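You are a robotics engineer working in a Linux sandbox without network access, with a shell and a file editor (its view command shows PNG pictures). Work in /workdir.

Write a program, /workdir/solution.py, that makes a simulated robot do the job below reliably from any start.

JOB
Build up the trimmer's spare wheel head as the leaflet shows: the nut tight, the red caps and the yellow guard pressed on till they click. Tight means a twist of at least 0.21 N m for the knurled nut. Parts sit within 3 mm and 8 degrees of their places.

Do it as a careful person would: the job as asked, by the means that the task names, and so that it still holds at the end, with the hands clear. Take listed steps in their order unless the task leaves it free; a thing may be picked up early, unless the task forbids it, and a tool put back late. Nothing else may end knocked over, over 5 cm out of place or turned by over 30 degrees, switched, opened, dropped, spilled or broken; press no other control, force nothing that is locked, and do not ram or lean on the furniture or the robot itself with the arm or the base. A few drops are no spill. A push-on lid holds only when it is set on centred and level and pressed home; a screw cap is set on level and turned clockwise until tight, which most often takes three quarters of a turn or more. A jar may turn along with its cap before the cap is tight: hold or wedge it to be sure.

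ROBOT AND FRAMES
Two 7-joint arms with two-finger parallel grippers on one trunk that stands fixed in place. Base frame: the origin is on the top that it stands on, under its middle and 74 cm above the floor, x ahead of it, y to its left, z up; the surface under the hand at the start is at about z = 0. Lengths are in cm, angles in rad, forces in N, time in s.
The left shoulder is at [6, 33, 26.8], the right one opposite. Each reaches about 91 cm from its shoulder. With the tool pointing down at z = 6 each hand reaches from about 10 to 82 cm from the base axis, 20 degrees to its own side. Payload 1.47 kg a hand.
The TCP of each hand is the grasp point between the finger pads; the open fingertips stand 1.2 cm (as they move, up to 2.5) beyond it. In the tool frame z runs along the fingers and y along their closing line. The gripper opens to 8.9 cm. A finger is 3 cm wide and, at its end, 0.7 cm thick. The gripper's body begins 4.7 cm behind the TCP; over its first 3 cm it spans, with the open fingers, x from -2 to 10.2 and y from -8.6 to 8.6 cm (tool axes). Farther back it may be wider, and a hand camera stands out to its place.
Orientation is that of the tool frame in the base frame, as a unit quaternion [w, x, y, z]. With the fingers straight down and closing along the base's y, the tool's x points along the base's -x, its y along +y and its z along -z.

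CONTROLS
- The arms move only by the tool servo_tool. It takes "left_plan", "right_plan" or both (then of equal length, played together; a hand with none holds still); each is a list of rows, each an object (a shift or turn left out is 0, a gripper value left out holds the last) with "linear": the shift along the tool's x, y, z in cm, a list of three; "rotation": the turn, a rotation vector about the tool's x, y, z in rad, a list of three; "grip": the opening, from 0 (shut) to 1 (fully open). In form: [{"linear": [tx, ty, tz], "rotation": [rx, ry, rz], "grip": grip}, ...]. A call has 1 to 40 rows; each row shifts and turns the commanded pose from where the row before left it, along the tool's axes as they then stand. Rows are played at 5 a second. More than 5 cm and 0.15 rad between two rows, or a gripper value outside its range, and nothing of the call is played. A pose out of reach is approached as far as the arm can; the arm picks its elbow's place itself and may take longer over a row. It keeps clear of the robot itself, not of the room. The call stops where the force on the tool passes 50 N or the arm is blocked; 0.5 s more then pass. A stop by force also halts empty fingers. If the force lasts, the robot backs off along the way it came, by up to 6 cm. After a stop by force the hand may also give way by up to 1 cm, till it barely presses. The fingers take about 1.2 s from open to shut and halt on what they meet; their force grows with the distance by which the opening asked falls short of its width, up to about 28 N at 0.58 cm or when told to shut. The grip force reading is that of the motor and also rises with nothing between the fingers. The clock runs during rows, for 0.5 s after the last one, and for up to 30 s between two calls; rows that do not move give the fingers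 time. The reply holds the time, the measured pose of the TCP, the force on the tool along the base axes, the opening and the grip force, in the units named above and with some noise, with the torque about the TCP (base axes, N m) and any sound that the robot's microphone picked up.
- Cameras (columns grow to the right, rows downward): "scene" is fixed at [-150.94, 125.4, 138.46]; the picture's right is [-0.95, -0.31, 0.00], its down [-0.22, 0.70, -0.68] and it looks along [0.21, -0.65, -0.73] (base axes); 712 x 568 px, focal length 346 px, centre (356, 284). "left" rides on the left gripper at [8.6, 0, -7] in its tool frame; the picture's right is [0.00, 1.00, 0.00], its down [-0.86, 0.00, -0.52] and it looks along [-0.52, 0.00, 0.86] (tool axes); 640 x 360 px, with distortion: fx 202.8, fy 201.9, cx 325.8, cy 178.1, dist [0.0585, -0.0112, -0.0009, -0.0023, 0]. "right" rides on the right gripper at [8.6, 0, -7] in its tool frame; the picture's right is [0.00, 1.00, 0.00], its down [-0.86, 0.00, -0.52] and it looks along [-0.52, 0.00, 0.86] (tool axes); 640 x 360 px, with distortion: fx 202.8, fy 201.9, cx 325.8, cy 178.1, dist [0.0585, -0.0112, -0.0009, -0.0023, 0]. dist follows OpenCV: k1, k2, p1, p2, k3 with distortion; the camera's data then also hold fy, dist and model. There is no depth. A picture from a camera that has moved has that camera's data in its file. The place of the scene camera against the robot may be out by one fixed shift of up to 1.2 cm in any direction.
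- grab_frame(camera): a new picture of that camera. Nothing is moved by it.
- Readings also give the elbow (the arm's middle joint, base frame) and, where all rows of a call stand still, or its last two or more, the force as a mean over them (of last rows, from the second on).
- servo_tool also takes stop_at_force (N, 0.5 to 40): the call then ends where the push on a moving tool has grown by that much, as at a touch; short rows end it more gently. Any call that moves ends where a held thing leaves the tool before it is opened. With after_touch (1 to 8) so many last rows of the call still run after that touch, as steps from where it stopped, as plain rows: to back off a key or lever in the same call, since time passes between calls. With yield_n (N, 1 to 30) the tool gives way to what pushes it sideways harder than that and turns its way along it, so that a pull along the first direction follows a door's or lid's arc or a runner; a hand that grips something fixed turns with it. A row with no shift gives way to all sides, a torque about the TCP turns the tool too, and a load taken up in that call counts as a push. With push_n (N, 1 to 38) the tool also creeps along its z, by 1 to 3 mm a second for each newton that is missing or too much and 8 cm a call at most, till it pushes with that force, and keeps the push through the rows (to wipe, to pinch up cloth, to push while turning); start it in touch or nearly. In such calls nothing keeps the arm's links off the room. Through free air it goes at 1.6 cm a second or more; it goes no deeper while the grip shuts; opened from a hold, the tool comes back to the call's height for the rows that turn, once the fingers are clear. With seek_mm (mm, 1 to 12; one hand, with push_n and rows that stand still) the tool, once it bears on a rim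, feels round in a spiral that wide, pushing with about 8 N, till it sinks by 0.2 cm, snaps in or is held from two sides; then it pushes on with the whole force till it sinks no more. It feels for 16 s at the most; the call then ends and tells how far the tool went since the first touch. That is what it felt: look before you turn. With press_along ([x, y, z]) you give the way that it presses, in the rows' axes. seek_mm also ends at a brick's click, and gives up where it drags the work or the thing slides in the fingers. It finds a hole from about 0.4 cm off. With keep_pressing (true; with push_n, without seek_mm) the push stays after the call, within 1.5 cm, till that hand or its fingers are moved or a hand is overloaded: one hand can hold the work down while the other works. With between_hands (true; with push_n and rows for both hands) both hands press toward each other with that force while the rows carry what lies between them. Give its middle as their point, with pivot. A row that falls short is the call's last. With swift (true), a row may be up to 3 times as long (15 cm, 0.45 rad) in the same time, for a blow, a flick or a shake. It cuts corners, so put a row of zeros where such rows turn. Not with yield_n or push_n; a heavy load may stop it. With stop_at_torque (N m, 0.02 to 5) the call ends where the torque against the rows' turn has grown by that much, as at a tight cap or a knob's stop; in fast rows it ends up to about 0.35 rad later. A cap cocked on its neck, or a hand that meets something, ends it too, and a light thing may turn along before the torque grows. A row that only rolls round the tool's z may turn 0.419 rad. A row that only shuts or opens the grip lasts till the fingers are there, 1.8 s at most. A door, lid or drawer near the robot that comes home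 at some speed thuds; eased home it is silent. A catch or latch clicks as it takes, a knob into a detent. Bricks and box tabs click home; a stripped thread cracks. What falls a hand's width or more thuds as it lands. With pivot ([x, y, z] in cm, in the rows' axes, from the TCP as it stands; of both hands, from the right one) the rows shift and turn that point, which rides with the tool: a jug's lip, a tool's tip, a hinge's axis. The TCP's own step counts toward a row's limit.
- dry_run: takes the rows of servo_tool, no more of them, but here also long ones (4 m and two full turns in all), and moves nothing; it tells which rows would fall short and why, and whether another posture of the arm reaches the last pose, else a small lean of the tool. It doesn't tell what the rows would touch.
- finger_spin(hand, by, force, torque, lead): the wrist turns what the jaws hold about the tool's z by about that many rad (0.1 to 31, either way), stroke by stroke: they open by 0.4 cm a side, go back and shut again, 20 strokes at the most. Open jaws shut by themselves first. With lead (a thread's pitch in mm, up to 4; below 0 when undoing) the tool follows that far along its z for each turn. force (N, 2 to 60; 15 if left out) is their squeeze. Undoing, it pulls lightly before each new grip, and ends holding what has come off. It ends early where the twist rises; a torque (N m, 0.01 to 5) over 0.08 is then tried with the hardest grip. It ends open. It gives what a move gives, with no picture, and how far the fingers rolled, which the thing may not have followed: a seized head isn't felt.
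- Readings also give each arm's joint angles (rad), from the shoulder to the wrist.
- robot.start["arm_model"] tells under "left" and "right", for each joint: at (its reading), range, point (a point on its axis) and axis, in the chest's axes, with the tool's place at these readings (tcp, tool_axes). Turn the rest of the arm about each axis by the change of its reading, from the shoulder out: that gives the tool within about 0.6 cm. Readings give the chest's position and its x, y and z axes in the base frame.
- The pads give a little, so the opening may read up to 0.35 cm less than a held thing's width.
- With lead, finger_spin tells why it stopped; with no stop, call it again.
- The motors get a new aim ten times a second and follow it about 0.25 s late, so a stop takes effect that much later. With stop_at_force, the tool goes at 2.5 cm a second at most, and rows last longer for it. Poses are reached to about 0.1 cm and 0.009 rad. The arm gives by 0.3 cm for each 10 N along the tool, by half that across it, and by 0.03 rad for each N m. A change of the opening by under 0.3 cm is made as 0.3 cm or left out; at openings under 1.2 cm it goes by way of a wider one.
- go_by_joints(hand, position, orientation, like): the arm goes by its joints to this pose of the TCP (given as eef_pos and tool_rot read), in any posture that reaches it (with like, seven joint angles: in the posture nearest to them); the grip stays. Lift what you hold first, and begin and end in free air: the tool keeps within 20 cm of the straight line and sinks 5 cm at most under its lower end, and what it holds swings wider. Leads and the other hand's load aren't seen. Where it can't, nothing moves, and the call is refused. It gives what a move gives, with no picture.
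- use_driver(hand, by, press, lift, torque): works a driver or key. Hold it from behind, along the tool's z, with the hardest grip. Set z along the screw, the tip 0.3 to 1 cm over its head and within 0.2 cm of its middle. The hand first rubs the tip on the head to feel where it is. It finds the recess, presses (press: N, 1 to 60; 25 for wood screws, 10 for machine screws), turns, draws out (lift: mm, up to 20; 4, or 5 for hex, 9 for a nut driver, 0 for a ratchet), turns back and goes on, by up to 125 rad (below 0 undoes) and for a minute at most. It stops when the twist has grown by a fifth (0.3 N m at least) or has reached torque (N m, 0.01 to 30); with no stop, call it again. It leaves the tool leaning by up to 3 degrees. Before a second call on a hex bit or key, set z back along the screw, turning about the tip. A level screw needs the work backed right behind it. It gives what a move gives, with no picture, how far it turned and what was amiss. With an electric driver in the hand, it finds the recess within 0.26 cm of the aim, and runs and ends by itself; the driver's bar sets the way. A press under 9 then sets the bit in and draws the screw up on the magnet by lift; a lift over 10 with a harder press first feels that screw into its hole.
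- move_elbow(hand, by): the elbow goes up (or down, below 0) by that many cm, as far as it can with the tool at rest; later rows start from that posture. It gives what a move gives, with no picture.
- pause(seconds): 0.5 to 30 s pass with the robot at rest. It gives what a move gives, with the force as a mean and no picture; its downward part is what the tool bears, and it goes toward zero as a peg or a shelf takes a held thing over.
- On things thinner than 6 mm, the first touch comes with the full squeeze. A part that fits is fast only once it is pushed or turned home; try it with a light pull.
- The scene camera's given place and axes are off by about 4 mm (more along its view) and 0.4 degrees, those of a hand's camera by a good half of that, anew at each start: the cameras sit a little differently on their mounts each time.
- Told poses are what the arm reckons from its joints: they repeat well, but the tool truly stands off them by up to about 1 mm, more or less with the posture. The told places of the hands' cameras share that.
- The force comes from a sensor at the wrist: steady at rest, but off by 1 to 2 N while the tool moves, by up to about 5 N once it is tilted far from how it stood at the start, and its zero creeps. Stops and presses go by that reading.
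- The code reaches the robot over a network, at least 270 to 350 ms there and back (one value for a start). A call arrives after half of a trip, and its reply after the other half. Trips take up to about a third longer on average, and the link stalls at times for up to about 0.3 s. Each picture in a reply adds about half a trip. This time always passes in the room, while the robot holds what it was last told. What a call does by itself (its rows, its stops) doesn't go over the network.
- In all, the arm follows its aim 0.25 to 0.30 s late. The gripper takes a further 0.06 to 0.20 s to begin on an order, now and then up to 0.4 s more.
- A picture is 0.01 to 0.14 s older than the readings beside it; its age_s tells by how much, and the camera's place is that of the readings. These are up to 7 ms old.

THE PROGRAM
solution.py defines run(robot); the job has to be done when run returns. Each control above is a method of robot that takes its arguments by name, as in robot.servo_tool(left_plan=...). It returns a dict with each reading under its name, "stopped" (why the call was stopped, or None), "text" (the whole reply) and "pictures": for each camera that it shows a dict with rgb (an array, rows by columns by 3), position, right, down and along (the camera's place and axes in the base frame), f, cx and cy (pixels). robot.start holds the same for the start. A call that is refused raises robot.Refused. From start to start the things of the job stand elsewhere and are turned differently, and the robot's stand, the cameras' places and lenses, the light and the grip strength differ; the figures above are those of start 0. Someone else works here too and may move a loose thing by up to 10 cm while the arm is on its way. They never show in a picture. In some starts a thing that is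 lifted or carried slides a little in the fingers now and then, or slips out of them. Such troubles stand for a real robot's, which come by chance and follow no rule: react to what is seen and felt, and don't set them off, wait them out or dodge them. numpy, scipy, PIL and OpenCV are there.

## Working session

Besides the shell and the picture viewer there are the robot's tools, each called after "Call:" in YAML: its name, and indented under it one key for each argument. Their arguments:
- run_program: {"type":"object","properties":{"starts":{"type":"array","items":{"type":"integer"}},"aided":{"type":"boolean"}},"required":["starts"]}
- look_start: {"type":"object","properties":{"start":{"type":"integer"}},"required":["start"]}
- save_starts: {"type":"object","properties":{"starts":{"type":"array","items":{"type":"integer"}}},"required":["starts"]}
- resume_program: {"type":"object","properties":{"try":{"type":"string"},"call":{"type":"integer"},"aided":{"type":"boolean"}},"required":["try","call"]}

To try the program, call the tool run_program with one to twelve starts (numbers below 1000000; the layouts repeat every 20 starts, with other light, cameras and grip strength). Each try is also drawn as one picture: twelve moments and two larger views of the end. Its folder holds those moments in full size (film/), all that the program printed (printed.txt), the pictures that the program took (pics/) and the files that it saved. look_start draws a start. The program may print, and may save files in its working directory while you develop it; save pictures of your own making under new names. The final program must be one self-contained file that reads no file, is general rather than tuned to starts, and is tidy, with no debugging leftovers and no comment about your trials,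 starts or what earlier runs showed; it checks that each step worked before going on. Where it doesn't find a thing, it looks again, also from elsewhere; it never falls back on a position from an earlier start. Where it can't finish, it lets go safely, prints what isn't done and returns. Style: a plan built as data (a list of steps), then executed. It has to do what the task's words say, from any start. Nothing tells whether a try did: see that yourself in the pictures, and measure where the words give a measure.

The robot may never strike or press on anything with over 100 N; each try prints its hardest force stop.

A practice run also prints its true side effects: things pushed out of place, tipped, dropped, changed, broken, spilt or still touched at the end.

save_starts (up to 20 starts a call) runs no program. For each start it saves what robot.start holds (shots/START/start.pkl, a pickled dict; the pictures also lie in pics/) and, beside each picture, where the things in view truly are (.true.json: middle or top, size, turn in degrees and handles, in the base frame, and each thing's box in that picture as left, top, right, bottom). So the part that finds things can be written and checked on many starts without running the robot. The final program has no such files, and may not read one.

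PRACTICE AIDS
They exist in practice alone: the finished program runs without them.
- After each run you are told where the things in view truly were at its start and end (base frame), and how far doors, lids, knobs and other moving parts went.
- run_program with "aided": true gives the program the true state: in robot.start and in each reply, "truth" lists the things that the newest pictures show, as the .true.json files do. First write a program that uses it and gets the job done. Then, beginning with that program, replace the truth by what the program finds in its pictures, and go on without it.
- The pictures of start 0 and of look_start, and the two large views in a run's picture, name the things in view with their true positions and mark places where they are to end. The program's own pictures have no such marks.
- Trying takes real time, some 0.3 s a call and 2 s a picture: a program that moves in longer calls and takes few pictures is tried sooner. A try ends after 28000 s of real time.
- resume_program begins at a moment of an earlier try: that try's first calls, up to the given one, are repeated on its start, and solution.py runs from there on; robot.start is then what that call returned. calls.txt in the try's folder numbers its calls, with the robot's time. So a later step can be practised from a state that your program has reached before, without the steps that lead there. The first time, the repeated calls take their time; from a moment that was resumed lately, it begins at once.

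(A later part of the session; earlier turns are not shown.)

```bash
cd /workdir && cat src/c_vision.py
```

```text
# ---------------------------------------------------------------- seeing

def fingertip(gap):
    """How far the fingertips stand beyond the TCP at an opening."""
    return np.sqrt(5.5 ** 2 - (gap / 2 - .888) ** 2) - 2.974


def finger_solids(gap):
    """Pad, backing, knuckle and link of both fingers, in the tool's frame."""
    y, z = gap / 2, fingertip(gap)
    link = np.vstack([box(-1.4, 1.4, y + .2, y + 2.1, z - 5.2, z - 3.9), box(-1.4, 1.4, 1.2, max(5.3, y + 3.6), -5.6, -4.7)])
    finger = [box(-1.52, 1.52, y, y + .7, z - 3.9, z), box(-.8, .8, y + .6, y + 1.35, z - 4.2, z - .8), link]
    return finger + [solid * [1, -1, 1] for solid in finger]


def sample(image, pixels):
    """Bilinear values of an image at an array of (column, row)."""
    grid = pixels.reshape(len(pixels), -1, 2).astype(np.float32)
    values = cv2.remap(image, grid[..., 0], grid[..., 1], cv2.INTER_LINEAR, borderMode=cv2.BORDER_REPLICATE)
    return values.reshape(pixels.shape[:-1] + image.shape[2:])


def camera_pose(picture):
    u, _, vt = np.linalg.svd(np.array([picture['right'], picture['down'], picture['along']], float).T)
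    return Pose(picture['position'], u @ vt)


@dataclass
class Camera:
    """What is known of a hand's camera: its told place on the tool, the error of that, and the bench's tint in it."""
    mount: Pose
    error: np.ndarray = field(default_factory=lambda: np.zeros(6))
    bench_tint: np.ndarray = None


HIDDEN = -1


class View:
    """One picture of a hand's camera, with the place it was taken from."""

    def __init__(self, picture, camera, gap):
        self.told = camera_pose(picture)
        self.tool = self.told @ camera.mount.inverse()
        self.correct(camera.error)
        self.focal = np.array([picture['f'], picture.get('fy', picture['f'])])
        self.centre = np.array([picture['cx'], picture['cy']])
        self.lens = np.array(picture.get('dist', np.zeros(5)), float)
        self.image = cv2.GaussianBlur(np.asarray(picture['rgb'], np.float32), (0, 0), .6)
        self.size = np.array(self.image.shape[1::-1])
        self.fingers = Shape(finger_solids(gap), spacing=20)
        logs = np.log(cv2.GaussianBlur(self.image, (0, 0), .7) + 4)
        tint = logs[..., [0, 2]] - logs[..., [1]]
        if camera.bench_tint is None:
            camera.bench_tint = self.commonest(tint)
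        misfit = [length((tint - camera.bench_tint - middle) / spread) for middle, spread in COLOURS.values()]
        self.colour = np.argmin(misfit + [np.full_like(misfit[0], 3.2)], axis=0)
        self.colour[self.covered(self.fingers, self.tool, 2)] = HIDDEN
        self.colour[self.size[1] - 24:] = HIDDEN
        green, bench = self.image[..., 1], self.coloured(['bench'])
        self.shade = green / np.median(green[bench] if bench.sum() > 2000 else green)

    def commonest(self, tint):
        """The commonest pale green tint at the bench's height."""
        spots = np.mgrid[12:50, -55:55, :1].reshape(3, -1).T
        tints = sample(tint, self.project(spots[self.shows(spots)]))
        tints = tints[length(tints - (-.26, -.22)) < .2]
        alike = length(tints[:, None] - tints[::10]) < .05
        return np.median(tints[alike[:, alike.sum(0).argmax()]], axis=0)

    def correct(self, mount_error):
        self.camera = self.told @ Pose().nudged(mount_error)

    def project(self, points):
        local = (points - self.camera.p) @ self.camera.R
        flat = local[..., :2] / np.maximum(local[..., 2:], .1)
        flat *= np.minimum(1, 2.2 / (length(flat)[..., None] + 1e-9))
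        x, y = flat[..., 0], flat[..., 1]
        k1, k2, p1, p2, k3 = self.lens
        r2 = x * x + y * y
        gain = 1 + r2 * (k1 + r2 * (k2 + r2 * k3))
        bent = np.stack([x * gain + 2 * p1 * x * y + p2 * (r2 + 2 * x * x),
                         y * gain + 2 * p2 * x * y + p1 * (r2 + 2 * y * y)], -1)
        return bent * self.focal + self.centre

    def rays(self, pixels):
        """The directions in which the pixels look."""
        flat = (np.asarray(pixels, float).reshape(-1, 1, 2) - self.centre) / self.focal
        flat = cv2.undistortPointsIter(flat, np.eye(3), self.lens, None, None, (3, 20, 1e-7)).reshape(-1, 2)
        return unit(np.c_[flat, np.ones(len(flat))] @ self.camera.R.T)

    def on_plane(self, pixels, z):
        """Where the rays through the pixels meet the level plane at height z."""
        rays = self.rays(pixels)
        return self.camera.p + rays * ((z - self.camera.p[2]) / np.minimum(rays[:, 2], -1e-3))[:, None]

    def shows(self, points, others=()):
        """Tells for each point whether it is in the picture and not behind a finger or another thing."""
        pixels = self.project(points)
        seen = ((pixels > 3) & (pixels < self.size - [4, 24])).all(1)
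        for shape, pose, margin in [(self.fingers, self.tool, .08)] + [(t.kind.shape, t.pose, -.02) for t in others]:
            back = pose.inverse()
            seen &= ~shape.hides(back(self.camera.p), back(points), margin)
        return seen

    def covered(self, shape, pose, margin):
        """The pixels that a shape covers, and those within margin of them."""
        mask = np.zeros(self.image.shape[:2], np.uint8)
        for solid in shape.solids:
            cv2.fillConvexPoly(mask, cv2.convexHull(self.project(pose(solid)).round().astype(np.int32)), 1)
        return cv2.dilate(mask, np.ones((2 * margin + 1,) * 2)) > 0

    def coloured(self, colours):
        return np.isin(self.colour, [list(COLOURS).index(name) for name in colours])

    def fill(self, thing):
        """The share of a thing's silhouette that has its colours."""
        inside = self.covered(thing.kind.shape, thing.pose, 0) & (self.colour != HIDDEN)
        return np.count_nonzero(inside & self.coloured(thing.kind.colours)) / max(np.count_nonzero(inside), 1)

    def patches(self, kind, explained=()):
        """The convex hulls of the patches that look like a kind of thing, largest first, without what is explained."""
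        mask = self.coloured(kind.colours).astype(np.uint8)
        for thing in explained:
            mask[self.covered(thing.kind.shape, thing.pose, 2)] = 0
        mask = cv2.morphologyEx(mask, cv2.MORPH_OPEN, np.ones((3, 3)))
        count, labels, stats, _ = cv2.connectedComponentsWithStats(mask)
        areas, hulls = stats[:, cv2.CC_STAT_AREA], []
        for label in sorted(range(1, count), key=lambda label: -areas[label]):
            if areas[label] > 30 and kind.shade[0] < np.median(self.shade[labels == label]) < kind.shade[1]:
                hulls.append(cv2.convexHull(np.argwhere(labels == label)[:, ::-1].astype(np.float32)))
        return hulls

    def may_be(self, patch, kind, point):
        """Tells whether a patch is whole and about as large as a thing of this kind looks at a point."""
        extent = cv2.minEnclosingCircle(patch)[1] * ((point - self.camera.p) @ self.camera.R[:, 2]) / self.focal[0]
        return .45 < extent / kind.shape.radius < 1.9 and ((patch > 1) & (patch < self.size - [2, 26])).all()

    def overlap(self, points, patch):
        """How well the points' silhouette and a patch cover each other in the picture, from 0 to 1."""
        hulls = [cv2.convexHull(self.project(points).astype(np.float32))[:, 0], patch[:, 0]]
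        both = np.clip(np.vstack(hulls), 0, self.size - [1, 24])
        scale = 120 / (np.ptp(both, axis=0) + 1)
        first, second = [cv2.fillConvexPoly(np.zeros((120, 120), np.uint8), ((hull - both.min(0)) * scale * 8).astype(np.int32),
                                            1, shift=3) for hull in hulls]
        return np.count_nonzero(first & second) / max(np.count_nonzero(first | second), 1)


class Outline:
    """The edges of a shape as a view should show them, and the search for them in its picture."""

    def __init__(self, view, shape, pose, others=()):
        index = shape.edges(pose.inverse()(view.camera.p))
        index = index[view.shows(pose(shape.points[index]), others)] if len(index) else index
        self.view, self.index, self.points = view, index, shape.points[index]
        self.pixels = view.project(pose(self.points))
        along = view.project(pose(self.points + shape.steps[index])) - self.pixels
        self.weight = np.minimum(length(along), 4)
        self.along = unit(along)
        self.across = self.along[:, ::-1] * [1, -1]

    def contrast(self, reach):
        """Offsets across the edges, and the relative contrast at each, as points by offsets."""
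        offsets = np.arange(-np.ceil(reach) - 1, np.ceil(reach) + 1.25, .5)
        line = self.pixels[:, None] + offsets[:, None] * self.across[:, None]
        colours = sum(sample(self.view.image, line + side * self.along[:, None]) for side in (-1, 0, 1)) / 3
        step = length(colours[:, 2:] - colours[:, :-2])
        return offsets[1:-1], step, np.sqrt(length(colours[:, 1:-1]) + 40)

    def match(self, reach):
        """For each point: the offset of the likeliest edge, and how clear that edge is (0 to 1)."""
        offsets, step, scale = self.contrast(reach)
        before, here, after = step[:, :-2], step[:, 1:-1], step[:, 2:]
        clear = (here / scale[:, 1:-1]) ** 2
        clear = np.where((here >= before) & (here > after), clear / (clear + .5), 0)
        best = (clear * np.exp(-(offsets[1:-1] / reach) ** 2)).argmax(1)
        at = np.arange(len(best)), best
        fine = .25 * (after[at] - before[at]) / np.maximum(2 * here[at] - before[at] - after[at], 1e-6)
        return offsets[1:-1][best] + np.clip(fine, -.25, .25), clear[at]


def fit(views, shape, place, spread, reaches=(4, 2.5, 1.5, 1.5), others=()):
    """Finds the unknowns with which the shape's edges fall on edges in the pictures.

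    place(unknowns, view) gives the shape's pose (and may correct the view); spread tells how far
    each unknown is expected to be from 0. Returns the unknowns and the share of edges found.
    """
    spread = np.asarray(spread, float)
    unknowns, support = np.zeros(len(spread)), 0.
    for reach in reaches:
        slopes, misses, weights, total = [], [], [], 1e-9
        for view in views:
            outline = Outline(view, shape, place(unknowns, view), others)
            if len(outline.index) < 4:
                continue
            miss, clear = outline.match(reach)
            moved = [view.project(place(unknowns + step, view)(outline.points)) for step in np.eye(len(spread)) * 1e-4]
            slopes.append(((np.array(moved) - outline.pixels) * outline.across).sum(2).T / 1e-4)
            misses.append(miss)
            weights.append(clear * outline.weight)
            total += outline.weight.sum()
        if not slopes:
            break
        slopes, misses, weights = np.vstack(slopes), np.concatenate(misses), np.concatenate(weights)
        change = np.zeros(len(spread))
        for _ in range(6):
            trust = weights / (1 + ((misses - slopes @ change) / (.4 * reach)) ** 2) ** 2
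            change = np.linalg.solve((slopes.T * trust) @ slopes + np.diag(spread ** -2),
                                     (slopes.T * trust) @ misses - unknowns / spread ** 2)
        unknowns = unknowns + change
        support = (weights * np.exp(-((misses - slopes @ change) / .9) ** 2)).sum() / total
    for view in views:
        place(unknowns, view)
    return unknowns, support


FLAT = [0, 1, 5]


def refit(views, thing, spread, reaches=(4, 2.5, 1.5, 1.5), others=(), axes=np.eye(3)):
    """The thing where its edges are seen, and the share of them found.

    spread holds the expected errors of its place and turn, along and about the given axes.
    """
    free = np.flatnonzero(spread)
    basis = np.kron(np.eye(2), axes)[:, free]

    def place(unknowns, _=None):
        return thing.pose.nudged(basis @ unknowns)

    unknowns, support = fit(views, thing.kind.shape, place, np.array(spread)[free], reaches, others)
    return Thing(thing.kind, place(unknowns), thing.score), support


def centre_of(patch):
    moments = cv2.moments(patch)
    return np.array([moments['m10'], moments['m01']]) / moments['m00']


def meeting_point(sightings):
    """The point nearest to the rays through the middles of the patches, and by how much they miss it."""
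    eyes = [view.camera.p for view, _ in sightings]
    across = [np.eye(3) - np.outer(ray, ray) for view, patch in sightings for ray in view.rays(centre_of(patch))]
    point = np.linalg.solve(sum(across), sum(matrix @ eye for matrix, eye in zip(across, eyes)))
    return point, max(length(matrix @ (point - eye)) for matrix, eye in zip(across, eyes))


def lay_on(view, patch, kind, rotation, floor):
    """A thing of this kind, turned so, that rests on the floor where the patch is seen."""
    middle = rotation @ kind.shape.middle
    foot = floor - (kind.shape.corners @ rotation.T)[:, 2].min()
    spot = view.on_plane(centre_of(patch), foot + middle[2])[0]
    return Thing(kind, Pose(spot - middle, rotation))


def cover(sightings, thing):
    """How well a thing covers its patch in each view, from 0 to 1."""
    return np.mean([view.overlap(thing.corners, patch) for view, patch in sightings])


def slide_onto(sightings, thing, stride, free=FLAT):
    """Shifts and turns a thing, in ever smaller strides, till it best covers its patch in each view."""
    steps = np.eye(6)[free] / np.repeat([1, thing.kind.shape.radius], 3)
    best = Thing(thing.kind, thing.pose, cover(sightings, thing))
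    while stride > .08:
        pivot = Pose(best.middle)
        trials = [Thing(thing.kind, pivot.nudged(stride * step) @ pivot.inverse() @ best.pose) for step in (*steps, *-steps)]
        for trial in trials:
            trial.score = cover(sightings, trial)
        trial = max(trials, key=lambda trial: trial.score)
        if trial.score > best.score + 1e-3:
            best = trial
        else:
            stride /= 2
    return best


def first_guesses(sightings, kind, place):
    """The likeliest turns of a small thing for each way it can rest; place(rotation) puts the thing so turned."""
    guesses = []
    for rest in [np.eye(3), *kind.falls]:
        yaws = [0] if kind.round and abs(rest[2, 2]) > .99 else range(0, 360, 20)
        turned = [place(about_z(yaw) @ rest) for yaw in yaws]
        for guess in turned:
            guess.score = cover(sightings, guess)
        guesses += sorted(turned, key=lambda guess: -guess.score)[:4]
    least = max(.4, max(guess.score for guess in guesses) - .2)
    return [guess for guess in guesses if guess.score > least]


def read_as(sightings, guess, spread, others=()):
    """The guess fitted to the patches and then to the edges, with a score for both."""
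    guess = slide_onto(sightings, guess, .3, np.flatnonzero(np.array(spread) >= .1))
    thing, support = refit([view for view, _ in sightings], guess, spread, others=others)
    thing.score = cover(sightings, thing) * np.sqrt(support)
    return thing


def readings_on(view, patch, kind, floor):
    """The ways in which a patch can be a small thing of this kind that rests on the floor."""
    sightings, lean = [(view, patch)], .05 if kind is SHIELD else 0
    for guess in first_guesses(sightings, kind, lambda rotation: lay_on(view, patch, kind, rotation, floor)):
        thing = read_as(sightings, guess, [.3, .3, 1.9 * lean, lean, lean, .15])
        thing.score *= 1 if guess.pose.tilt < 1 else .85
        yield thing


def readings_at(sightings, kind, middle, floor, others):
    """The ways in which patches of two views can be one small thing of this kind, be it level, leaning or fallen."""
    for guess in first_guesses(sightings, kind, lambda rotation: Thing(kind, Pose(middle - rotation @ kind.shape.middle, rotation))):
        leaning = read_as(sightings, guess, [.3, .3, .3, .2, .2, .15], others)
        flat = read_as(sightings, guess, [.3, .3, .3, .01, .01, .15], others)
        if abs(flat.foot - floor) < .5:
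            flat = read_as(sightings, Thing(kind, flat.pose.raised(floor - flat.foot)), [.2, .2, .05, .003, .003, .05], others)
        for thing, odds in ((flat, 1), (leaning, 1 if kind is SHIELD else .93)):
            thing.score *= odds * (.92 if thing.fallen else 1)
            if thing.foot > floor - .5:
                yield thing
```

```bash
cd /workdir && cat src/d_bench.py src/e_hand.py
```

```text
# ---------------------------------------------------------------- what is where

SHOULDERS = {'left': np.array([6., 33.]), 'right': np.array([6., -33.])}
ROBOT_BODY = Thing(Kind('robot', (), Shape(
    [post(radius, centre, 0, height) for centre in SHOULDERS.values() for radius, height in ((6.4, 1.5), (5, 34))]
    + [post(8.3, (-3, 0), 0, 8), post(5, (-3, 0), 0, 60)], spacing=1.5)), Pose())


class Trouble(Exception):
    """A step can't go on as planned."""


def within(point, outline):
    """How far a point lies inside the convex hull of an outline, seen from above; below 0 outside it."""
    hull = cv2.convexHull(outline[:, :2].astype(np.float32))
    return cv2.pointPolygonTest(hull, (float(point[0]), float(point[1])), True)


def alike(one, other):
    return bool(set(one.colours) & set(other.colours))


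def clash(view, one, other):
    """Two readings that can't both be true, as they stand for the same piece of the picture."""
    return (alike(one.kind, other.kind) and length(one.middle - other.middle) < 6
            and view.overlap(one.corners, cv2.convexHull(view.project(other.corners).astype(np.float32))) > .2)


class Bench:
    """The things on the bench, as last seen."""

    def __init__(self):
        self.leaflet = self.casting = None
        self.boards = []
        self.loose = []
        self.mounted = []       # the parts that are done, placed in the casting's frame
        self.refuted = []       # readings that a close look did not bear out

    @property
    def fitted(self):
        return [Thing(part.kind, self.casting.pose @ part.pose) for part in self.mounted]

    @property
    def things(self):
        return [thing for thing in (self.leaflet, self.casting, *self.boards, *self.loose, *self.fitted) if thing]

    @property
    def wanted(self):
        """The kinds of which some are still loose."""
        return [kind for kind in (BLOCK, *PARTS) if kind.count > sum(part.kind is kind for part in self.mounted)]

    def likeliest(self, kind):
        return max((thing for thing in self.loose if thing.kind is kind), key=lambda thing: thing.score, default=None)

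    def mount(self, kind, seat):
        """Counts the part at a seat as done."""
        place = (self.casting.pose @ seat)(kind.shape.middle)
        self.loose = [thing for thing in self.loose if thing.kind is not kind or length(thing.middle - place) > 2]
        self.mounted.append(Thing(kind, seat))
        self.refuted.clear()

    def expect_fallen(self, part):
        """Takes a part that slipped to lie under the place where it was last held."""
        self.loose.append(Thing(part.kind, level(*part.pose.p[:2], self.floor(part.pose.p), part.pose.yaw)))
        self.refuted.clear()

    def floor(self, point):
        """The height of the top that lies under a point."""
        bases = self.boards + [thing for thing in self.loose if thing.kind is BLOCK]
        tops = [thing.pose(solid) for thing in bases for solid in thing.kind.shape.solids]
        if self.casting:
            tops += [self.casting.pose(solid) for solid in CASTING.shape.solids[:2]]
        return max([0.] + [top[:, 2].max() for top in tops if within(point, top) > 0])

    def in_work_area(self, view, point):
        return 4 < point[0] < 62 and abs(point[1]) < 62 and view.shows(point[None], [self.leaflet, ROBOT_BODY])[0]

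    def find_leaflet(self, view):
        for patch in view.patches(LEAFLET)[:3]:
            guess = lay_on(view, patch, LEAFLET, np.eye(3), 0)
            guess = slide_onto([(view, patch)], guess, 8)
            if guess.score > .7 and 30 < guess.pose.p[0] < 75:
                self.leaflet = refit([view], guess, [1, 1, 0, 0, .02, .03], (8, 4, 2))[0]
                return True
        return False

    def large_thing(self, view, patch, kind, yaws):
        guesses = [lay_on(view, patch, kind, about_z(yaw), 0) for yaw in yaws]
        guess = max((slide_onto([(view, patch)], guess, 2) for guess in guesses), key=lambda thing: thing.score)
        thing, support = refit([view], guess, [.6, .6, 0, 0, 0, .06], (8, 4, 2.5, 2))
        thing.score = guess.score * np.sqrt(support) * view.shows(thing.corners).mean()
        return thing

    def find_casting(self, view):
        patches = [patch for patch in view.patches(CASTING, [self.leaflet]) if cv2.contourArea(patch) > 150
                   and self.in_work_area(view, view.on_plane(centre_of(patch), 2)[0])]
        if patches:
            patch = cv2.convexHull(np.vstack(patches))
            rough = self.large_thing(view, patch, CASTING, (0, 45, 90, 135))
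            ends = [Thing(CASTING, rough.pose @ level(0, 0, 0, yaw)) for yaw in (0, 180)]
            casting, support = max((refit([view], end, [.3, .3, 0, 0, 0, .02]) for end in ends), key=lambda r: r[1])
            if rough.score > .4:
                self.casting = casting
                return True
        return False

    def note_boards(self, view):
        for patch in view.patches(BOARD, [self.leaflet])[:2]:
            if cv2.contourArea(patch) > 3000 and self.in_work_area(view, view.on_plane(centre_of(patch), .9)[0]):
                board = self.large_thing(view, patch, BOARD, (-30, 0, 30))
                same = [known for known in self.boards if length(known.middle - board.middle) < 18]
                if board.score > max([.2] + [known.score if view.fill(known) > .6 else .45 for known in same]):
                    self.boards = [known for known in self.boards if known not in same] + [board]

    def patches(self, view, kind):
        return view.patches(kind, [self.leaflet] + [thing for thing in self.fitted if alike(thing.kind, kind)])

    def readings(self, view, kind):
        """The ways in which patches of a view can be loose things of this kind."""
        for patch in self.patches(view, kind):
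            spot = view.on_plane(centre_of(patch), 2)[0]
            if view.may_be(patch, kind, spot) and self.in_work_area(view, spot):
                floors = {self.floor(view.on_plane(centre_of(patch), z)[0]) for z in (1.5, 5.4)}
                for floor in floors | {min(self.floor(spot), .9)}:
                    for thing in readings_on(view, patch, kind, floor):
                        if thing.score > .3 and self.stands(thing) and not self.is_refuted(thing):
                            thing.score *= .7 if floor > 1.7 else 1
                            yield thing

    def stands(self, thing):
        if thing.kind is BLOCK:
            return abs(thing.foot - .9) < .1
        return abs(thing.foot - self.floor(thing.middle)) < (.9 if thing.kind is SHIELD else .1)

    def is_refuted(self, thing):
        return any(other.kind is thing.kind and length(other.middle - thing.middle) < 2.5 for other in self.refuted)

    def hidden_share(self, eye, thing):
        """The share of a thing that is behind other things or, as eye sees it, runs into one of its own colour."""
        points = thing.pose(thing.kind.shape.points[::5])
        hidden = np.zeros(len(points), bool)
        for other in self.obstacles(but=thing):
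            if other.kind is not BOARD and other.kind is not BLOCK:
                ends, margin = (eye + 1.3 * (points - eye), .3) if alike(other.kind, thing.kind) else (points, -.1)
                hidden |= other.kind.shape.hides(other.pose.inverse()(eye), other.pose.inverse()(ends), margin)
        return hidden.mean()

    def merge(self, views, readings, benefit):
        """Takes the best readings in place of the known things they clash with, unless these scored better by the benefit."""
        fresh = []
        for thing in sorted(readings, key=lambda thing: -thing.score):
            rivals = [known for known in self.loose if any(clash(view, thing, known) for view in views)]
            if not any(known in fresh or known.score > thing.score + benefit for known in rivals):
                self.loose = [known for known in self.loose if known not in rivals] + [thing]
                fresh.append(thing)
        return fresh

    def note(self, view):
        """Brings the boards and loose things up to date with a view."""
        self.note_boards(view)
        self.loose = [thing for thing in self.loose if thing.kind in self.wanted and (
            view.fill(thing) > .25 or view.shows(thing.corners, self.obstacles(but=thing)).mean() < .4)]
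        self.merge([view], [thing for kind in self.wanted for thing in self.readings(view, kind)], .12)

    def locate(self, views, expected):
        """The part that two views show at or near the expected one, however it stands or lies; None if they show none."""
        others = [thing for thing in self.things if thing.kind is CASTING or thing.kind.grip and not alike(thing.kind, expected.kind)]
        readings = []
        for kind in (kind for kind in self.wanted if kind.grip and alike(kind, expected.kind)):
            for patches in product(*[self.patches(view, kind) for view in views]):
                sightings = list(zip(views, patches))
                middle, miss = meeting_point(sightings)
                if (miss < .2 + .15 * kind.shape.radius and length(middle - expected.middle) < 12 and -.5 < middle[2] < 11
                        and all(view.may_be(patch, kind, middle) for view, patch in sightings)):
                    readings += readings_at(sightings, kind, middle, min(self.floor(middle), middle[2]), others)
        fresh = self.merge(views, [thing for thing in readings if thing.score > .42], 1)
        found = [thing for thing in fresh if thing.kind is expected.kind]
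        self.loose = [thing for thing in self.loose if thing in found or thing.kind is not expected.kind
                      or length(thing.middle - expected.middle) > 2.5]
        if not found:
            self.refuted.append(expected)
        return min(found, key=lambda thing: length(thing.middle - expected.middle), default=None)

    def obstacles(self, but=None):
        return [thing for thing in self.things if thing is not but] + [ROBOT_BODY]

    def free_spots(self, shoulder, near, radius):
        """Flat places for a part of this radius where a hand can work upright; the roomy and near ones first."""
        spots = [np.array([x, y]) for x in range(14, 42, 2) for y in range(-52, 54, 2)
                 if 25 < length((x, y) - shoulder) < 46 and length((x, y) - near[:2]) > 4]
        for margin, spot in product((2, .5), sorted(spots, key=lambda spot: length(spot - near[:2]))):
            floors = {self.floor(point) for point in circle(radius + margin, *spot, sides=12)}
            if len(floors) == 1 and all(within(spot, thing.corners) < -radius - margin - (1.5 if thing in self.loose else 4)
                                        for thing in self.things if thing.kind is not BOARD):
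                yield np.array([*spot, floors.pop()])


# ---------------------------------------------------------------- a hand

FULL_GAP = 8.87
HAND_BODY = [box(-2.6, 2.6, -5.3, 5.3, -7.7, -4.7), box(-3.7, 3.7, -5.3, 5.3, -17, -7.7), box(-6, -3.5, -2.5, 2.5, -12, -8),
             box(2.6, 10.7, -4.5, 4.5, -11, -5.6), prism(circle(5, sides=8), -30, -17)]


def grown(solids, sideways, lengthways):
    steps = box(-sideways, sideways, -sideways, sideways, -lengthways, lengthways)
    clouds = [(solid[:, None] + steps).reshape(-1, 3) for solid in solids]
    return Shape([cloud[ConvexHull(cloud).vertices] for cloud in clouds], spacing=.5)


@lru_cache(maxsize=None)
def hand_shape(gap, sideways, lengthways=.12):
    """The hand at an opening, with a margin around it."""
    return grown(finger_solids(gap) + HAND_BODY, sideways, lengthways)


@lru_cache(maxsize=None)
def with_margin(kind):
    return grown(kind.shape.solids, .9, .9)


def lowest(pose, gap):
    return pose(hand_shape(round(gap, 1), 0., 0.).corners)[:, 2].min()


def attitude(pose):
    """The tool's yaw, and its lean in the axes so turned."""
    lean, yaw = lean_and_yaw(pose.R @ POINTING_DOWN)
    return yaw, about_z(-yaw) @ lean


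def backed(pose, distance):
    return pose @ Pose((0, 0, -distance))


def centred(pose, kind):
    """A part's pose in the tool's frame once the shutting fingers have squared and centred it."""
    if kind.round and abs(pose.R[1, 2]) < .7:
        across = np.array([0, 1, 0]) - pose.R[1, 2] * pose.R[:, 2]
    else:
        across = max(pose.R.T, key=lambda axis: abs(axis[1]))
    R = turn(np.cross(across / length(across) * np.sign(across[1]), (0, 1, 0))) @ pose.R
    point = np.array(kind.grip.tips) if kind is SHIELD and abs(R[1, 0]) > .7 else kind.shape.middle
    return Pose(pose(point) * [1, 0, 1] - R @ point, R)


class Dropped(Trouble):
    """A part is no longer between the fingers."""

    def __init__(self, part):
        super().__init__(f'the {part.kind.name} slipped out of the fingers')
        self.part = part


class Hand:
    def __init__(self, robot, name):
        self.robot, self.name = robot, name
        self.side = 1 if name == 'left' else -1
        self.shoulder = SHOULDERS[name]
        self.pose = Pose()
        self.load = None        # the part in the fingers, placed in the tool's frame
        self.rest_pitch = 0.    # the tool's pitch at which that part is to be set down
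        self.least_gap = 0.     # below this opening the part is gone
        self.clicked = False
        self.read(robot.start)
        self.camera = Camera(self.pose.inverse() @ camera_pose(robot.start['pictures'][name]))

    def read(self, reply):
        w, x, y, z = reply[f'{self.name}_tool_rot']
        before = self.pose.p
        self.pose = Pose(reply[f'{self.name}_eef_pos'], Rotation.from_quat([x, y, z, w]).as_matrix())
        self.gap = reply[f'{self.name}_finger_gap']
        self.last_joint = np.degrees(reply[f'{self.name}_joint angles'][6])
        self.clicked |= 'snap' in reply['text'] or 'click' in reply['text']
        if self.load and self.gap < self.least_gap:
            part, self.load, back = self.held, None, before - self.pose.p
            part.pose = part.pose.shifted(unit(back) * min(length(back), 5))
            raise Dropped(part)
        return reply

    @property
    def held(self):
        """The part in the fingers, placed in the base frame."""
        return Thing(self.load.kind, self.pose @ self.load.pose)

    def bearing(self, pose):
        return heading(pose.p[:2] - self.shoulder)

    def wind(self, pose):
        """The tool's yaw against the arm's bearing; the wrist can take it from 0 to 360."""
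        return (attitude(pose)[0] - self.bearing(pose)) % 360

    def swung(self, pose, position):
        """The pose taken to another position, with the wrist wound the same."""
        return Pose(position, about_z(self.bearing(Pose(position)) - self.bearing(pose)) @ pose.R)

    def suits(self, pose, lenient=False):
        """Tells whether the arm can take a pose without folding up, stretching out or winding its wrist to the end."""
        wrist = backed(pose, 24.7).p
        out = length(wrist[:2] - self.shoulder)
        return 15 < out < 66 and np.hypot(out - 7.6, wrist[2] - 26.8) > 13.6 - .3 * lenient and (lenient or 15 < self.wind(pose) < 345)

    def path(self, goals, step, turn_step=7.5):
        """Poses in even steps from the present one through the goals, never turning the wrist past its ends."""
        here, poses = self.pose, []
        yaw, lean = attitude(here)
        rough = self.bearing(here) + 180 + self.side * self.last_joint
        yaw = rough + wrap(yaw - rough)
        for goal in goals:
            goal_yaw, goal_lean = attitude(goal)
            swing = wrap(goal_yaw - yaw)
            if abs(swing) > 5:
                swing = self.bearing(goal) + self.wind(goal) - yaw
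            turning = abs(swing) + np.degrees(length(goal_lean - lean))
            count = max(1, int(np.ceil(max(length(goal.p - here.p) / step, turning / turn_step))))
            poses += [Pose(here.p + (goal.p - here.p) * share,
                           about_z(yaw + swing * share) @ turn(lean + (goal_lean - lean) * share) @ POINTING_DOWN)
                      for share in np.arange(1, count + 1) / count]
            here, yaw, lean = goal, yaw + swing, goal_lean
        return poses

    def rows(self, poses):
        steps = [a.inverse() @ b for a, b in zip([self.pose] + poses, poses)]
        return [{'linear': step.p.tolist(), 'rotation': turn_vector(step.R).tolist()} for step in steps]

    def reaches(self, goals):
        for coarseness in (1, 2, 4):
            rows = self.rows(self.path(goals, 8 * coarseness, 20 * coarseness))
            if len(rows) <= 40:
                break
        try:
            return 'every row is in reach' in self.robot.dry_run(**{f'{self.name}_plan': rows})['text']
        except self.robot.Refused:
            return False

    def servo(self, rows, **options):
        return self.read(self.robot.servo_tool(**{f'{self.name}_plan': rows}, **options))

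    def move(self, goal, step=4., gap=None, **options):
        """Goes straight to a pose. Returns whether the way was free."""
        rows = self.rows(self.path([goal], step))
        if gap is not None:
            rows[0]['grip'] = min(gap / FULL_GAP, 1.)
        for first in range(0, len(rows), 40):
            if self.servo(rows[first:first + 40], **options)['stopped']:
                return False
        return True

    def go(self, goal, step=4., gap=None):
        """A move through free air."""
        for _ in range(2):
            if not self.move(goal, step, gap):
                raise Trouble(f'the {self.name} hand was stopped on its way')
            if length(self.pose.p - goal.p) < .4:
                return
        if length(self.pose.p - goal.p) > 1.5:
            raise Trouble(f'the {self.name} hand fell short of its aim')

    def settle(self, goal):
        """Takes the hand to a pose as exactly as the arm allows."""
        for _ in range(4):
            self.move(goal)
            if length(goal.p[:2] - self.pose.p[:2]) < .045:
                break

    def feel_to(self, goal, step=.1):
        """Creeps to a pose. Returns whether it touched something on the way."""
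        return not self.move(goal, step, stop_at_force=4)

    def set_gap(self, gap):
        self.servo([{'grip': min(gap / FULL_GAP, 1.)}])

    def grip(self, thing, width):
        """Shuts the fingers on a thing. Returns whether they halted at its width."""
        self.set_gap(0)
        self.least_gap = max(width - .6, .1)
        if self.least_gap < self.gap < width + .3:
            self.load = Thing(thing.kind, centred(self.pose.inverse() @ thing.pose, thing.kind))
        return self.load is not None

    def release(self, slack):
        """Lets go of the part; returns it as it then stands."""
        thing, self.load = self.held, None
        self.set_gap(self.gap + 2 * slack)
        return thing

    def look(self):
        return View(self.robot.grab_frame(camera=self.name)['pictures'][self.name], self.camera, self.gap)
```

```bash
cd /workdir && cat src/f_job.py
```

```text
# ---------------------------------------------------------------- grasps

ROOM = [(.8, .8), (.6, .45), (.4, .25), (.25, .1)]       # slack of each finger and margin around the hand, roomiest first
PITCHES = (0, 10, 20, 28, -10, -20, -28)


@dataclass
class Grasp:
    pose: Pose
    width: float
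    cost: float
    set_down: float = None      # the pitch at which the part is to be set down and taken anew; None if it needn't be
    gap: float = FULL_GAP


def least_height(pitch):
    """How high the middle of the fingertips must stay for their lower corner to clear the floor."""
    return .27 + 1.52 * np.sin(np.radians(abs(pitch)))


def upright_grasps(thing):
    """Grasps with which a standing part can be set on and, failing these, taken to where there is more room."""
    kind, grip = thing.kind, thing.kind.grip
    for pitch, yaw in product(PITCHES, range(0, 360, 15) if kind.round else (grip.yaw, grip.yaw + 180)):
        tips = about_z(yaw * kind.round) @ (*grip.tips[:2], max(grip.tips[2], least_height(pitch)))
        pose = thing.pose @ backed(tool_pose(tips, yaw, pitch), fingertip(grip.width))
        yield Grasp(pose, grip.width, 3 * bool(pitch) + abs(pitch) / 20 + .5 * (pitch < 0), pitch or None)


def loose_grasps(thing):
    """Grasps with which a fallen part can be tipped upright and, failing these, any part be moved as it lies."""
    up, points = thing.pose.R[:, 2], thing.pose(thing.kind.shape.points)
    flat_axis = min(thing.pose.R.T[::-1] if not thing.kind.round else [up], key=lambda axis: abs(axis[2]))

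    def across(tips, yaw, pitch, cost, set_down):
        pose = tool_pose((*tips[:2], thing.foot + least_height(pitch)), yaw, pitch)
        local = pose.inverse()(points)
        spans = local[(np.abs(local[:, 0]) < 1.6) & (local[:, 2] < 0), 1]
        if len(spans) and .5 < np.ptp(spans) < 8.2:
            centre = Pose((0, (spans.min() + spans.max()) / 2, -fingertip(np.ptp(spans))))
            yield Grasp(pose @ centre, np.ptp(spans), cost, set_down)

    for yaw in heading(flat_axis) + np.arange(0, 360, 30 if thing.kind.round and abs(up[2]) > .9 else 90):
        away = about_z(yaw)[:, 0]
        if thing.fallen and (away @ up < -.35 or up[2] < -.95):
            tips = thing.middle + away * (((thing.corners - thing.middle) @ away).max() - 2.25)
            yield from across(tips, yaw, 0, 0, max(-thing.pose.tilt, -72))
        for pitch, shift in product(PITCHES, (0, .8, -.8)):
            yield from across(thing.middle + shift * away, yaw, pitch, 8 + abs(pitch) / 10 + abs(shift), pitch)


# ---------------------------------------------------------------- the work

HOVER = 7.8         # the height of a part's underside just over the spindles
CLEAR = 13.5        # the height of the TCP well over the finished head


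@dataclass
class Step:
    what: str
    kind: Kind
    seat: Pose              # the part's place on the casting
    depth: float            # how far it goes onto its pins
    finish: Callable        # what makes it fast and checks it, once it is set on


class Fitter:
    def __init__(self, robot):
        self.robot, self.bench = robot, Bench()
        self.hands = [Hand(robot, name) for name in SHOULDERS]
        self.at_work = self.hands[1]
        self.missed = []        # the poses of grasps that failed

    # ------------------------------------------------------------ getting about

    def way_is_clear(self, hand, goals, gap, margin):
        """Tells whether the hand and its load pass from the first pose through the others without a touch."""
        things, shape = self.bench.obstacles(), hand_shape(round(gap, 1), margin, 1.2)
        poses = hand.path(goals, 2, 12)[len(hand.path(goals[:1], 2, 12)) - 1:]
        if not all(hand.suits(pose, lenient=True) and lowest(pose, gap) > 1.2 for pose in poses):
            return False
        return not any(collides(shape, pose, things) or hand.load and collides(with_margin(hand.load.kind), pose @ hand.load.pose, things)
                       for pose in [poses[-1], *poses])

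    def route(self, hand, goal, gap):
        """Poses that lead up, over everything in the way and down to the goal; None if there are none."""
        start, ways = hand.pose, []
        for lift in (0, 2, 4, 7, 11, 16):
            height = min(max(start.p[2], goal.p[2]) + lift, max(28, start.p[2]))
            first, last = [Pose((*end.p[:2], height), end.R) if lift else end for end in (start, goal)]
            ways.append((lift, [first, last]))
            for cost, spot in ((8, start.p[:2]), (8, goal.p[:2]), (12, (32, 24 * hand.side))):
                ways.append((lift + cost, [first, *[hand.swung(end, (*spot, height)) for end in (start, goal)], last]))
        for margin in (1., .25):
            for _, way in sorted(ways, key=lambda way: way[0]):
                if self.way_is_clear(hand, way, gap, margin):
                    return way + [goal]
        return None

    def travel(self, hand, goal, gap=None, then=()):
        """Takes the hand to a pose from which it can go on through further ones. Returns whether there was a way."""
        if self.at_work is not hand:
            self.park()
            self.at_work = hand
        way = self.route(hand, goal, max(hand.gap, gap or 0))
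        if not (way and hand.reaches([*way, *then])):
            return False
        for pose in way:
            if not hand.pose.near(pose, .3, 1.2):
                hand.go(pose, 2.5 if hand.load else 4.5, gap)
        if gap is not None and abs(hand.gap - gap) > .3:
            hand.set_gap(gap)
        return True

    def park(self):
        """Takes the hand at work out to its own side."""
        hand = self.at_work
        if not any(self.travel(hand, tool_pose((29, 48 * hand.side, 24), yaw * hand.side)) for yaw in (90, 180, 0)):
            raise Trouble(f'the {hand.name} hand has no way out')

    # ------------------------------------------------------------ finding things

    def views_from(self, hand, stations):
        """A view from each station (position, yaw and pitch) that the hand can get to."""
        for station in stations:
            if hand.suits(tool_pose(*station)) and self.travel(hand, tool_pose(*station), FULL_GAP):
                yield hand.look()

    def views_of(self, hand, thing):
        """Close views of a thing from clearly different sides, those with the freest sight first."""
        sights = []
        for pitch, yaw in product((0, 15, -15, 30), range(0, 360, 36)):
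            pose = backed(tool_pose(thing.middle, yaw, pitch), 8)
            if hand.suits(pose):
                eye = pose(hand.camera.mount.p)
                sights.append((8 * self.bench.hidden_share(eye, thing) + abs(pitch) / 20, pose, unit(eye - thing.middle)))
        while sights:
            sights.sort(key=lambda sight: sight[0] + abs(hand.wind(sight[1]) - hand.wind(hand.pose)) / 200)
            _, pose, ray = sights.pop(0)
            if self.travel(hand, pose, FULL_GAP):
                sights = [sight for sight in sights if sight[2] @ ray < np.cos(np.radians(32))]
                yield hand.look()

    def find_casting(self, hand):
        middle = self.bench.leaflet.pose.p[1]
        stations = [((x, middle + y * hand.side, 24), 90 * hand.side) for x, y in ((31, -3), (31, -11), (31, 8), (24, -3))]
        if not any(map(self.bench.find_casting, self.views_from(hand, stations))):
            raise Trouble('the casting was not found')

    def calibrate(self, hand):
        """Finds how the hand's camera sits on its mount, from views of the casting with the tool turned."""
        casting = self.bench.casting
        yaws = np.array([0, 90, 180]) * hand.side
        views = list(self.views_from(hand, [(casting.pose((0, 0, CLEAR)) + about_z(yaw) @ (2, 0, 0), yaw) for yaw in yaws]))

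        def place(unknowns, view):
            view.correct(unknowns[:6])
            return casting.pose.nudged(np.array([*unknowns[6:8], 0, 0, 0, unknowns[8]]))

        unknowns, support = fit(views, CASTING.shape, place, [.25] * 3 + [.005] * 3 + [.4, .4, .01], (10, 7, 4, 2.5, 1.5, 1.5))
        if support < .35:
            raise Trouble(f'the {hand.name} camera could not be checked on the casting')
        hand.camera.error = unknowns[:6]
        casting.pose = place(unknowns, views[0])

    def survey(self):
        left = self.hands[0]
        for hand in self.hands:
            hand.go(Pose((min(hand.pose.p[0], 31), hand.pose.p[1], max(hand.pose.p[2], 26)), hand.pose.R))
        if not any(map(self.bench.find_leaflet, self.views_from(left, [((31, y, 26), 0, 25) for y in (3, 15, -9)]))):
            raise Trouble('the leaflet was not found')
        self.find_casting(left)
        for hand in self.hands:
            self.calibrate(hand)
            middle = self.bench.casting.pose.p[1]
            for view in self.views_from(hand, [((31, middle + y * hand.side, 24), 90 * hand.side) for y in (14, 32)]):
                self.bench.note(view)

    def search(self):
        """Views from all over the bench, with the hand at work first."""
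        middle = self.bench.casting.pose.p[1]
        for x, z, yaw, ys in ((31, 24, 90, (-4, 14, 32)), (26, 20, 0, (0, 20, 36)), (32, 20, 180, (0, 20, 36))):
            for hand in sorted(self.hands, key=lambda hand: hand is not self.at_work):
                yield from self.views_from(hand, [((x, middle + y * hand.side, z), yaw * hand.side) for y in ys])

    def find(self, kind):
        """The likeliest loose part of this kind; where none is known, it is searched for."""
        if not self.bench.likeliest(kind):
            for view in self.search():
                self.bench.note(view)
                if self.bench.likeliest(kind):
                    break
            else:
                self.bench.refuted.clear()
                raise Trouble(f'the {kind.name} was not found')
        return self.bench.likeliest(kind)

    def inspect(self, hand, thing):
        """Looks at a part from two sides. Returns it as it stands, with the views."""
        for _ in range(3):
            views = list(islice(self.views_of(hand, thing), 2))
            if len(views) < 2:
                return None, views
            for view in views:
                self.bench.note(view)
            expected, thing = thing, self.bench.locate(views, thing)
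            if not thing:
                raise Trouble(f'no {expected.kind.name} was where it had been seen')
            if length(thing.middle - expected.middle) < 3:
                break
        return thing, views

    # ------------------------------------------------------------ taking a part

    def room(self, pose, width, floor, but=None):
        """The index of the roomiest way for the hand to stand open at a pose; None if it can't."""
        things = [thing for thing in self.bench.obstacles(but) if thing.top > floor + .25]
        if lowest(pose, width) > floor + .15:
            for index, (slack, margin) in enumerate(ROOM):
                if not collides(hand_shape(round(width + 2 * slack, 1), margin), pose, things):
                    return index
        return None

    def grasps(self, hand, thing):
        """The grasps for which there is room, the best first."""
        grasps = [] if thing.fallen else list(upright_grasps(thing))
        if thing.fallen or thing.kind in (GUIDE, GUARD):
            grasps += loose_grasps(thing)
        for grasp in grasps:
            wind = hand.wind(grasp.pose)
            grasp.cost += abs(wind - hand.wind(hand.pose)) / 200 + abs(wind - 180) / 300
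            grasp.cost += 3 * sum(grasp.pose.near(pose, 1.5, 35) for pose in self.missed)
            if not thing.kind.round and grasp.set_down is None:
                grasp.cost += abs(hand.wind(self.bench.casting.pose @ thing.pose.inverse() @ grasp.pose) - 180) / 100
        fitting = []
        for grasp in sorted(grasps, key=lambda grasp: grasp.cost):
            if len(fitting) < 30 and hand.suits(grasp.pose):
                room = self.room(grasp.pose, grasp.width, thing.foot, but=thing)
                if room is not None:
                    grasp.cost += .3 * room ** 2
                    grasp.gap = min(grasp.width + 2 * ROOM[room][0], FULL_GAP)
                    fitting.append(grasp)
        return sorted(fitting, key=lambda grasp: grasp.cost)

    def close_on(self, hand, thing, grasp, views):
        """Takes the part, after a last look between the open fingers."""
        self.missed.append(grasp.pose)
        hand.go(backed(grasp.pose, 3))
        if hand.feel_to(grasp.pose, .4) and length(hand.pose.p - grasp.pose.p) > .3:
            raise Trouble(f'the fingers met something on the way to the {thing.kind.name}')
        view, exact = hand.look(), thing
        if self.bench.hidden_share(view.camera.p, thing) < .4:
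            seen, support = refit([view], thing, [.1, .1, .03, 0, 0, .01])
            if support < .25 or length(seen.middle - thing.middle) > .3:
                raise Trouble(f'the {thing.kind.name} was not between the fingers')
            exact = refit(views + [view], thing, [.1, .1, .1, .003, .003, .02], (2, 1.5))[0]
        if not hand.grip(exact, grasp.width):
            hand.set_gap(grasp.gap)
            raise Trouble(f'the fingers did not close on the {thing.kind.name}')
        hand.rest_pitch = grasp.set_down or 0
        self.missed.pop()
        self.bench.loose.remove(thing)
        hand.go(hand.pose.raised(1.5), .5)

    def pick_up(self, thing):
        """Picks a part up with whichever hand gets at it. Returns the grasp; None if there is none."""
        for hand in sorted(self.hands, key=lambda hand: length(thing.middle[:2] - hand.shoulder)):
            found, views = self.inspect(hand, thing)
            for grasp in self.grasps(hand, found) if found else []:
                if self.travel(hand, backed(grasp.pose, 5), grasp.gap, then=[grasp.pose]):
                    self.close_on(hand, found, grasp, views)
                    return grasp
        return None

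    def make_room(self, thing):
        """Moves aside the nearest part that hems in this one."""
        neighbours = [other for other in self.bench.loose if other.kind.grip and .7 < length(other.middle - thing.middle) < 9]
        for other in sorted(neighbours, key=lambda other: length(other.middle - thing.middle)):
            if self.pick_up(other):
                return self.set_down(self.at_work)
        raise Trouble(f'the {thing.kind.name} can\'t be got at')

    def take(self, kind):
        """Returns the hand that holds a part of this kind, upright and ready to be set on."""
        thing = self.find(kind)
        for _ in range(6):
            grasp = self.pick_up(thing)
            if not grasp:
                self.make_room(thing)
            elif grasp.set_down is not None:
                thing = self.set_down(self.at_work)
            else:
                return self.at_work
        raise Trouble(f'the {kind.name} could not be taken upright')

    def resting_poses(self, hand):
        """Poses of the tool at which the held part stands on a free spot, those nearest to its pitch first."""
        load = hand.load
        spots = list(islice(self.bench.free_spots(hand.shoulder, hand.pose.p, load.kind.shape.radius), 80))
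        for pitch in np.linspace(hand.rest_pitch, 0, 1 + int(abs(hand.rest_pitch) / 3)):
            winds = sorted((90, 60, 270, 300) if pitch < -35 else range(45, 345, 45), key=lambda wind: abs(wind - hand.wind(hand.pose)))
            for spot, wind in product(spots, winds):
                pose = tool_pose((0, 0, 0), heading(spot[:2] - hand.shoulder) + wind, pitch)
                part = Thing(load.kind, pose @ load.pose)
                pose = pose.shifted(spot - [*part.middle[:2], part.foot])
                if lowest(pose, hand.gap) < spot[2] + .16:
                    break
                awkward = part.pose.tilt > 48 and abs(wrap(heading(part.pose.R[:, 2]) - hand.bearing(pose))) > 125
                if hand.suits(pose) and not awkward and self.room(pose, hand.gap, spot[2]) == 0:
                    yield pose, spot[2]

    def set_down(self, hand):
        """Stands the held part on a free spot and returns it."""
        for pose, floor in islice(self.resting_poses(hand), 40):
            if self.travel(hand, pose.raised(2.5), then=[pose]):
                hand.go(pose.raised(1.2), .6)
                hand.feel_to(pose.raised(-.4), .15)
                part = hand.release(.8)
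                if part.pose.tilt < 48:
                    part.pose = level(*part.pose.p[:2], floor, part.pose.yaw)
                self.bench.loose.append(part)
                hand.go(backed(hand.pose, 3).raised(3), 1.)
                return part
        raise Trouble(f'there is no place to set the {hand.load.kind.name} down')

    # ------------------------------------------------------------ setting a part on

    def placings(self, hand, step):
        """Ways to set the held part on, the best first: its seat as turned, the height to let go at, the fingers' slack."""
        load, choices = hand.load, []
        for yaw in range(0, 360, 15) if load.kind.round else [0]:
            seat = step.seat @ level(0, 0, 0, yaw)
            pose = self.bench.casting.pose @ seat @ load.pose.inverse()
            for drop in np.arange(0, max(step.depth - .4, .1), .1) if hand.suits(pose) else []:
                room = self.room(pose.raised(drop), load.kind.grip.width, DECK)
                if room is not None:
                    cost = 3 * drop + .4 * room + abs(hand.wind(pose) - hand.wind(hand.pose)) / 400 + abs(hand.wind(pose) - 180) / 300
                    choices.append((cost, seat, drop, min(ROOM[room][0], .4)))
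                    break
        return [choice[1:] for choice in sorted(choices, key=lambda choice: choice[0])]

    def check_hold(self, hand):
        """Looks at the held part over the casting, and corrects the places of both."""
        view, bench, expected = hand.look(), self.bench, hand.held
        reaches = (6, 4, 2.5, 1.5, 1.5)
        held, support = refit([view], expected, [.1, .03, .03, .01, .05, .01], reaches, axes=hand.pose.R)
        shift = held.middle - expected.middle
        hand.load.pose = hand.load.pose.shifted(shift @ hand.pose.R)
        if support < .25 or not Pose(held.middle, held.pose.R).near(Pose(expected.middle, expected.pose.R), .3, 6):
            raise Trouble(f'the {held.kind.name} slid in the fingers')
        casting, support = refit([view], bench.casting, [.3, .3, .1, .001, .001, .004], reaches, [held, *bench.fitted])
        if support < .3:
            self.set_down(hand)
            self.find_casting(hand)
            raise Trouble('the casting was not where it had been seen')
        bench.casting = casting

    def set_on(self, hand, step):
        """Lowers the held part onto its pins and lets go, unless it has yet to be screwed on."""
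        def tool(height):
            return self.bench.casting.pose @ seat.raised(height) @ hand.load.pose.inverse()

        def is_on():
            return hand.pose.p[2] < tool(drop).p[2] + min((step.depth - drop) / 2, .5)

        hover = HOVER - step.seat.p[2]
        for seat, drop, slack in self.placings(hand, step):
            if self.travel(hand, tool(hover + 2), then=[tool(drop)]):
                break
        else:
            raise Trouble(f'there is no room for the hand to set the {step.kind.name} on')
        hand.clicked = False
        for _ in range(3):
            hand.go(tool(hover + .3), 1.)
            self.check_hold(hand)
            hand.settle(tool(hover))
            hand.feel_to(tool(drop or -.15))
            if step.kind is NUT:
                return
            if not is_on():
                hand.servo([{}] * 3, push_n=10, seek_mm=4)
            if is_on():
                self.bench.loose.append(hand.release(slack))
                return
            hand.go(hand.pose.raised(tool(hover + .3).p[2] - hand.pose.p[2]), .3)
        raise Trouble(f'the {step.kind.name} did not go on')

    def check_seat(self, hand, step):
        """Lifts the hand and looks, from other sides too if need be, whether the part sits at its place."""
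        bench = self.bench
        expected = Thing(step.kind, bench.casting.pose @ step.seat)
        height, lean = (.6, 15) if step.kind is SHIELD else (.25, 6)        # the shield tips till a wheel weighs on it
        hand.go(hand.pose.raised(CLEAR - hand.pose.p[2]), 1.)
        hand.set_gap(FULL_GAP)
        for view in chain([hand.look()], islice(self.views_of(hand, expected), 2)):
            seen, support = refit([view], expected, [.02, .02, .3, .02, .02, .01], (6, 4, 2.5, 1.5), [bench.casting, *bench.fitted])
            if support > .35 and view.fill(seen) > .3 and seen.pose.near(expected.pose, height, lean):
                return
        raise Trouble(f'the {step.kind.name} does not sit at its place')

    def press_home(self, hand, step):
        """Presses on the part with the shut fingertips, ever harder, till it clicks."""
        top = (self.bench.casting.pose @ step.seat)((*step.kind.grip.tips[:2], step.kind.shape.corners[:, 2].max()))
        pose = backed(tool_pose(top, attitude(hand.pose)[0]), fingertip(0))
        hand.go(hand.pose.raised(pose.p[2] + 1.6 - hand.pose.p[2]), 1.)
        hand.set_gap(0)
        hand.go(pose.raised(1))
        if hand.feel_to(pose.raised(-.5)):
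            for force in (20, 30, 38):
                if not hand.clicked:
                    hand.servo([{}] * 5, push_n=force)
            if not hand.clicked:
                hand.move(hand.pose.raised(-2), .1, stop_at_force=40)
        hand.go(hand.pose.raised(3), 1.)
        if not hand.clicked:
            raise Trouble(f'the {step.kind.name} did not click')

    def screw_tight(self, hand, step):
        """Spins the held nut down till the twist has risen to well over the one asked for."""
        self.bench.loose.append(hand.held)
        hand.load = None
        for _ in range(6):
            reply = hand.read(self.robot.finger_spin(hand=hand.name, by=20, force=15, torque=.3, lead=1.))
            if 'rose to the torque' in reply['text']:
                return self.check_seat(hand, step)
            if hand.gap < step.kind.grip.width:
                break
        raise Trouble(f'the {step.kind.name} did not come tight')

    # ------------------------------------------------------------ whole steps

    def empty_hand(self):
        """Draws the hand at work back, and sets down what it holds."""
        hand = self.at_work
        hand.go(backed(hand.pose, max(0, min(4, CLEAR - hand.pose.p[2]))), 1.)
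        if hand.load:
            self.set_down(hand)

    def do(self, step):
        for attempt in range(12):
            try:
                if attempt:
                    self.empty_hand()
                hand = self.take(step.kind)
                self.set_on(hand, step)
                step.finish(self, hand, step)
                self.bench.mount(step.kind, step.seat)
                return
            except Dropped as trouble:
                print(f'{step.what}: {trouble}')
                self.bench.expect_fallen(trouble.part)
            except Trouble as trouble:
                print(f'{step.what}: {trouble}')
        raise Trouble('the step failed too often')

    def leave(self):
        """Lets go of what is held and takes the hands clear."""
        for action in (self.empty_hand, self.park):
            try:
                action()
            except (Trouble, self.robot.Refused) as trouble:
                print(f'on leaving: {trouble}')


PLAN = [
    Step('bush on the left spindle', BUSH, level(*LEFT_SPINDLE, DECK), 2.67, Fitter.check_seat),
    Step('bush on the right spindle', BUSH, level(*RIGHT_SPINDLE, DECK), 2.67, Fitter.check_seat),
    Step('dust shield over the bushes, lip at the back', SHIELD, level(.75, -.272, 5.), 1.6, Fitter.check_seat),
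    Step('feed wheel on the left bush', FEED_WHEEL, level(*LEFT_SPINDLE, 5.25), 1.3, Fitter.check_seat),
    Step('pinch wheel on the right bush', PINCH_WHEEL, level(*RIGHT_SPINDLE, 5.25), 1.3, Fitter.check_seat),
    Step('red cap pressed on the left spindle', CAP, level(*LEFT_SPINDLE, 6.6), .67, Fitter.press_home),
    Step('red cap pressed on the right spindle', CAP, level(*RIGHT_SPINDLE, 6.6), .67, Fitter.press_home),
    Step('edge guide on stud and dowel, point to the wheels', GUIDE, level(-4.66, -.57, DECK), 1.17, Fitter.check_seat),
    Step('knurled nut tight on the stud', NUT, level(*STUD, 6.2), 0, Fitter.screw_tight),
    Step('yellow guard pressed on the rear pins', GUARD, level(3.07, 0, DECK), .92, Fitter.press_home),
]


def run(robot):
    fitter, todo = Fitter(robot), list(PLAN)
    try:
        fitter.survey()
        while todo:
            fitter.do(todo[0])
            print('done:', todo.pop(0).what)
    except (Trouble, robot.Refused) as trouble:
        print(f'stopped: {trouble}')
        print('not done:', '; '.join(step.what for step in todo))
    fitter.leave()
```

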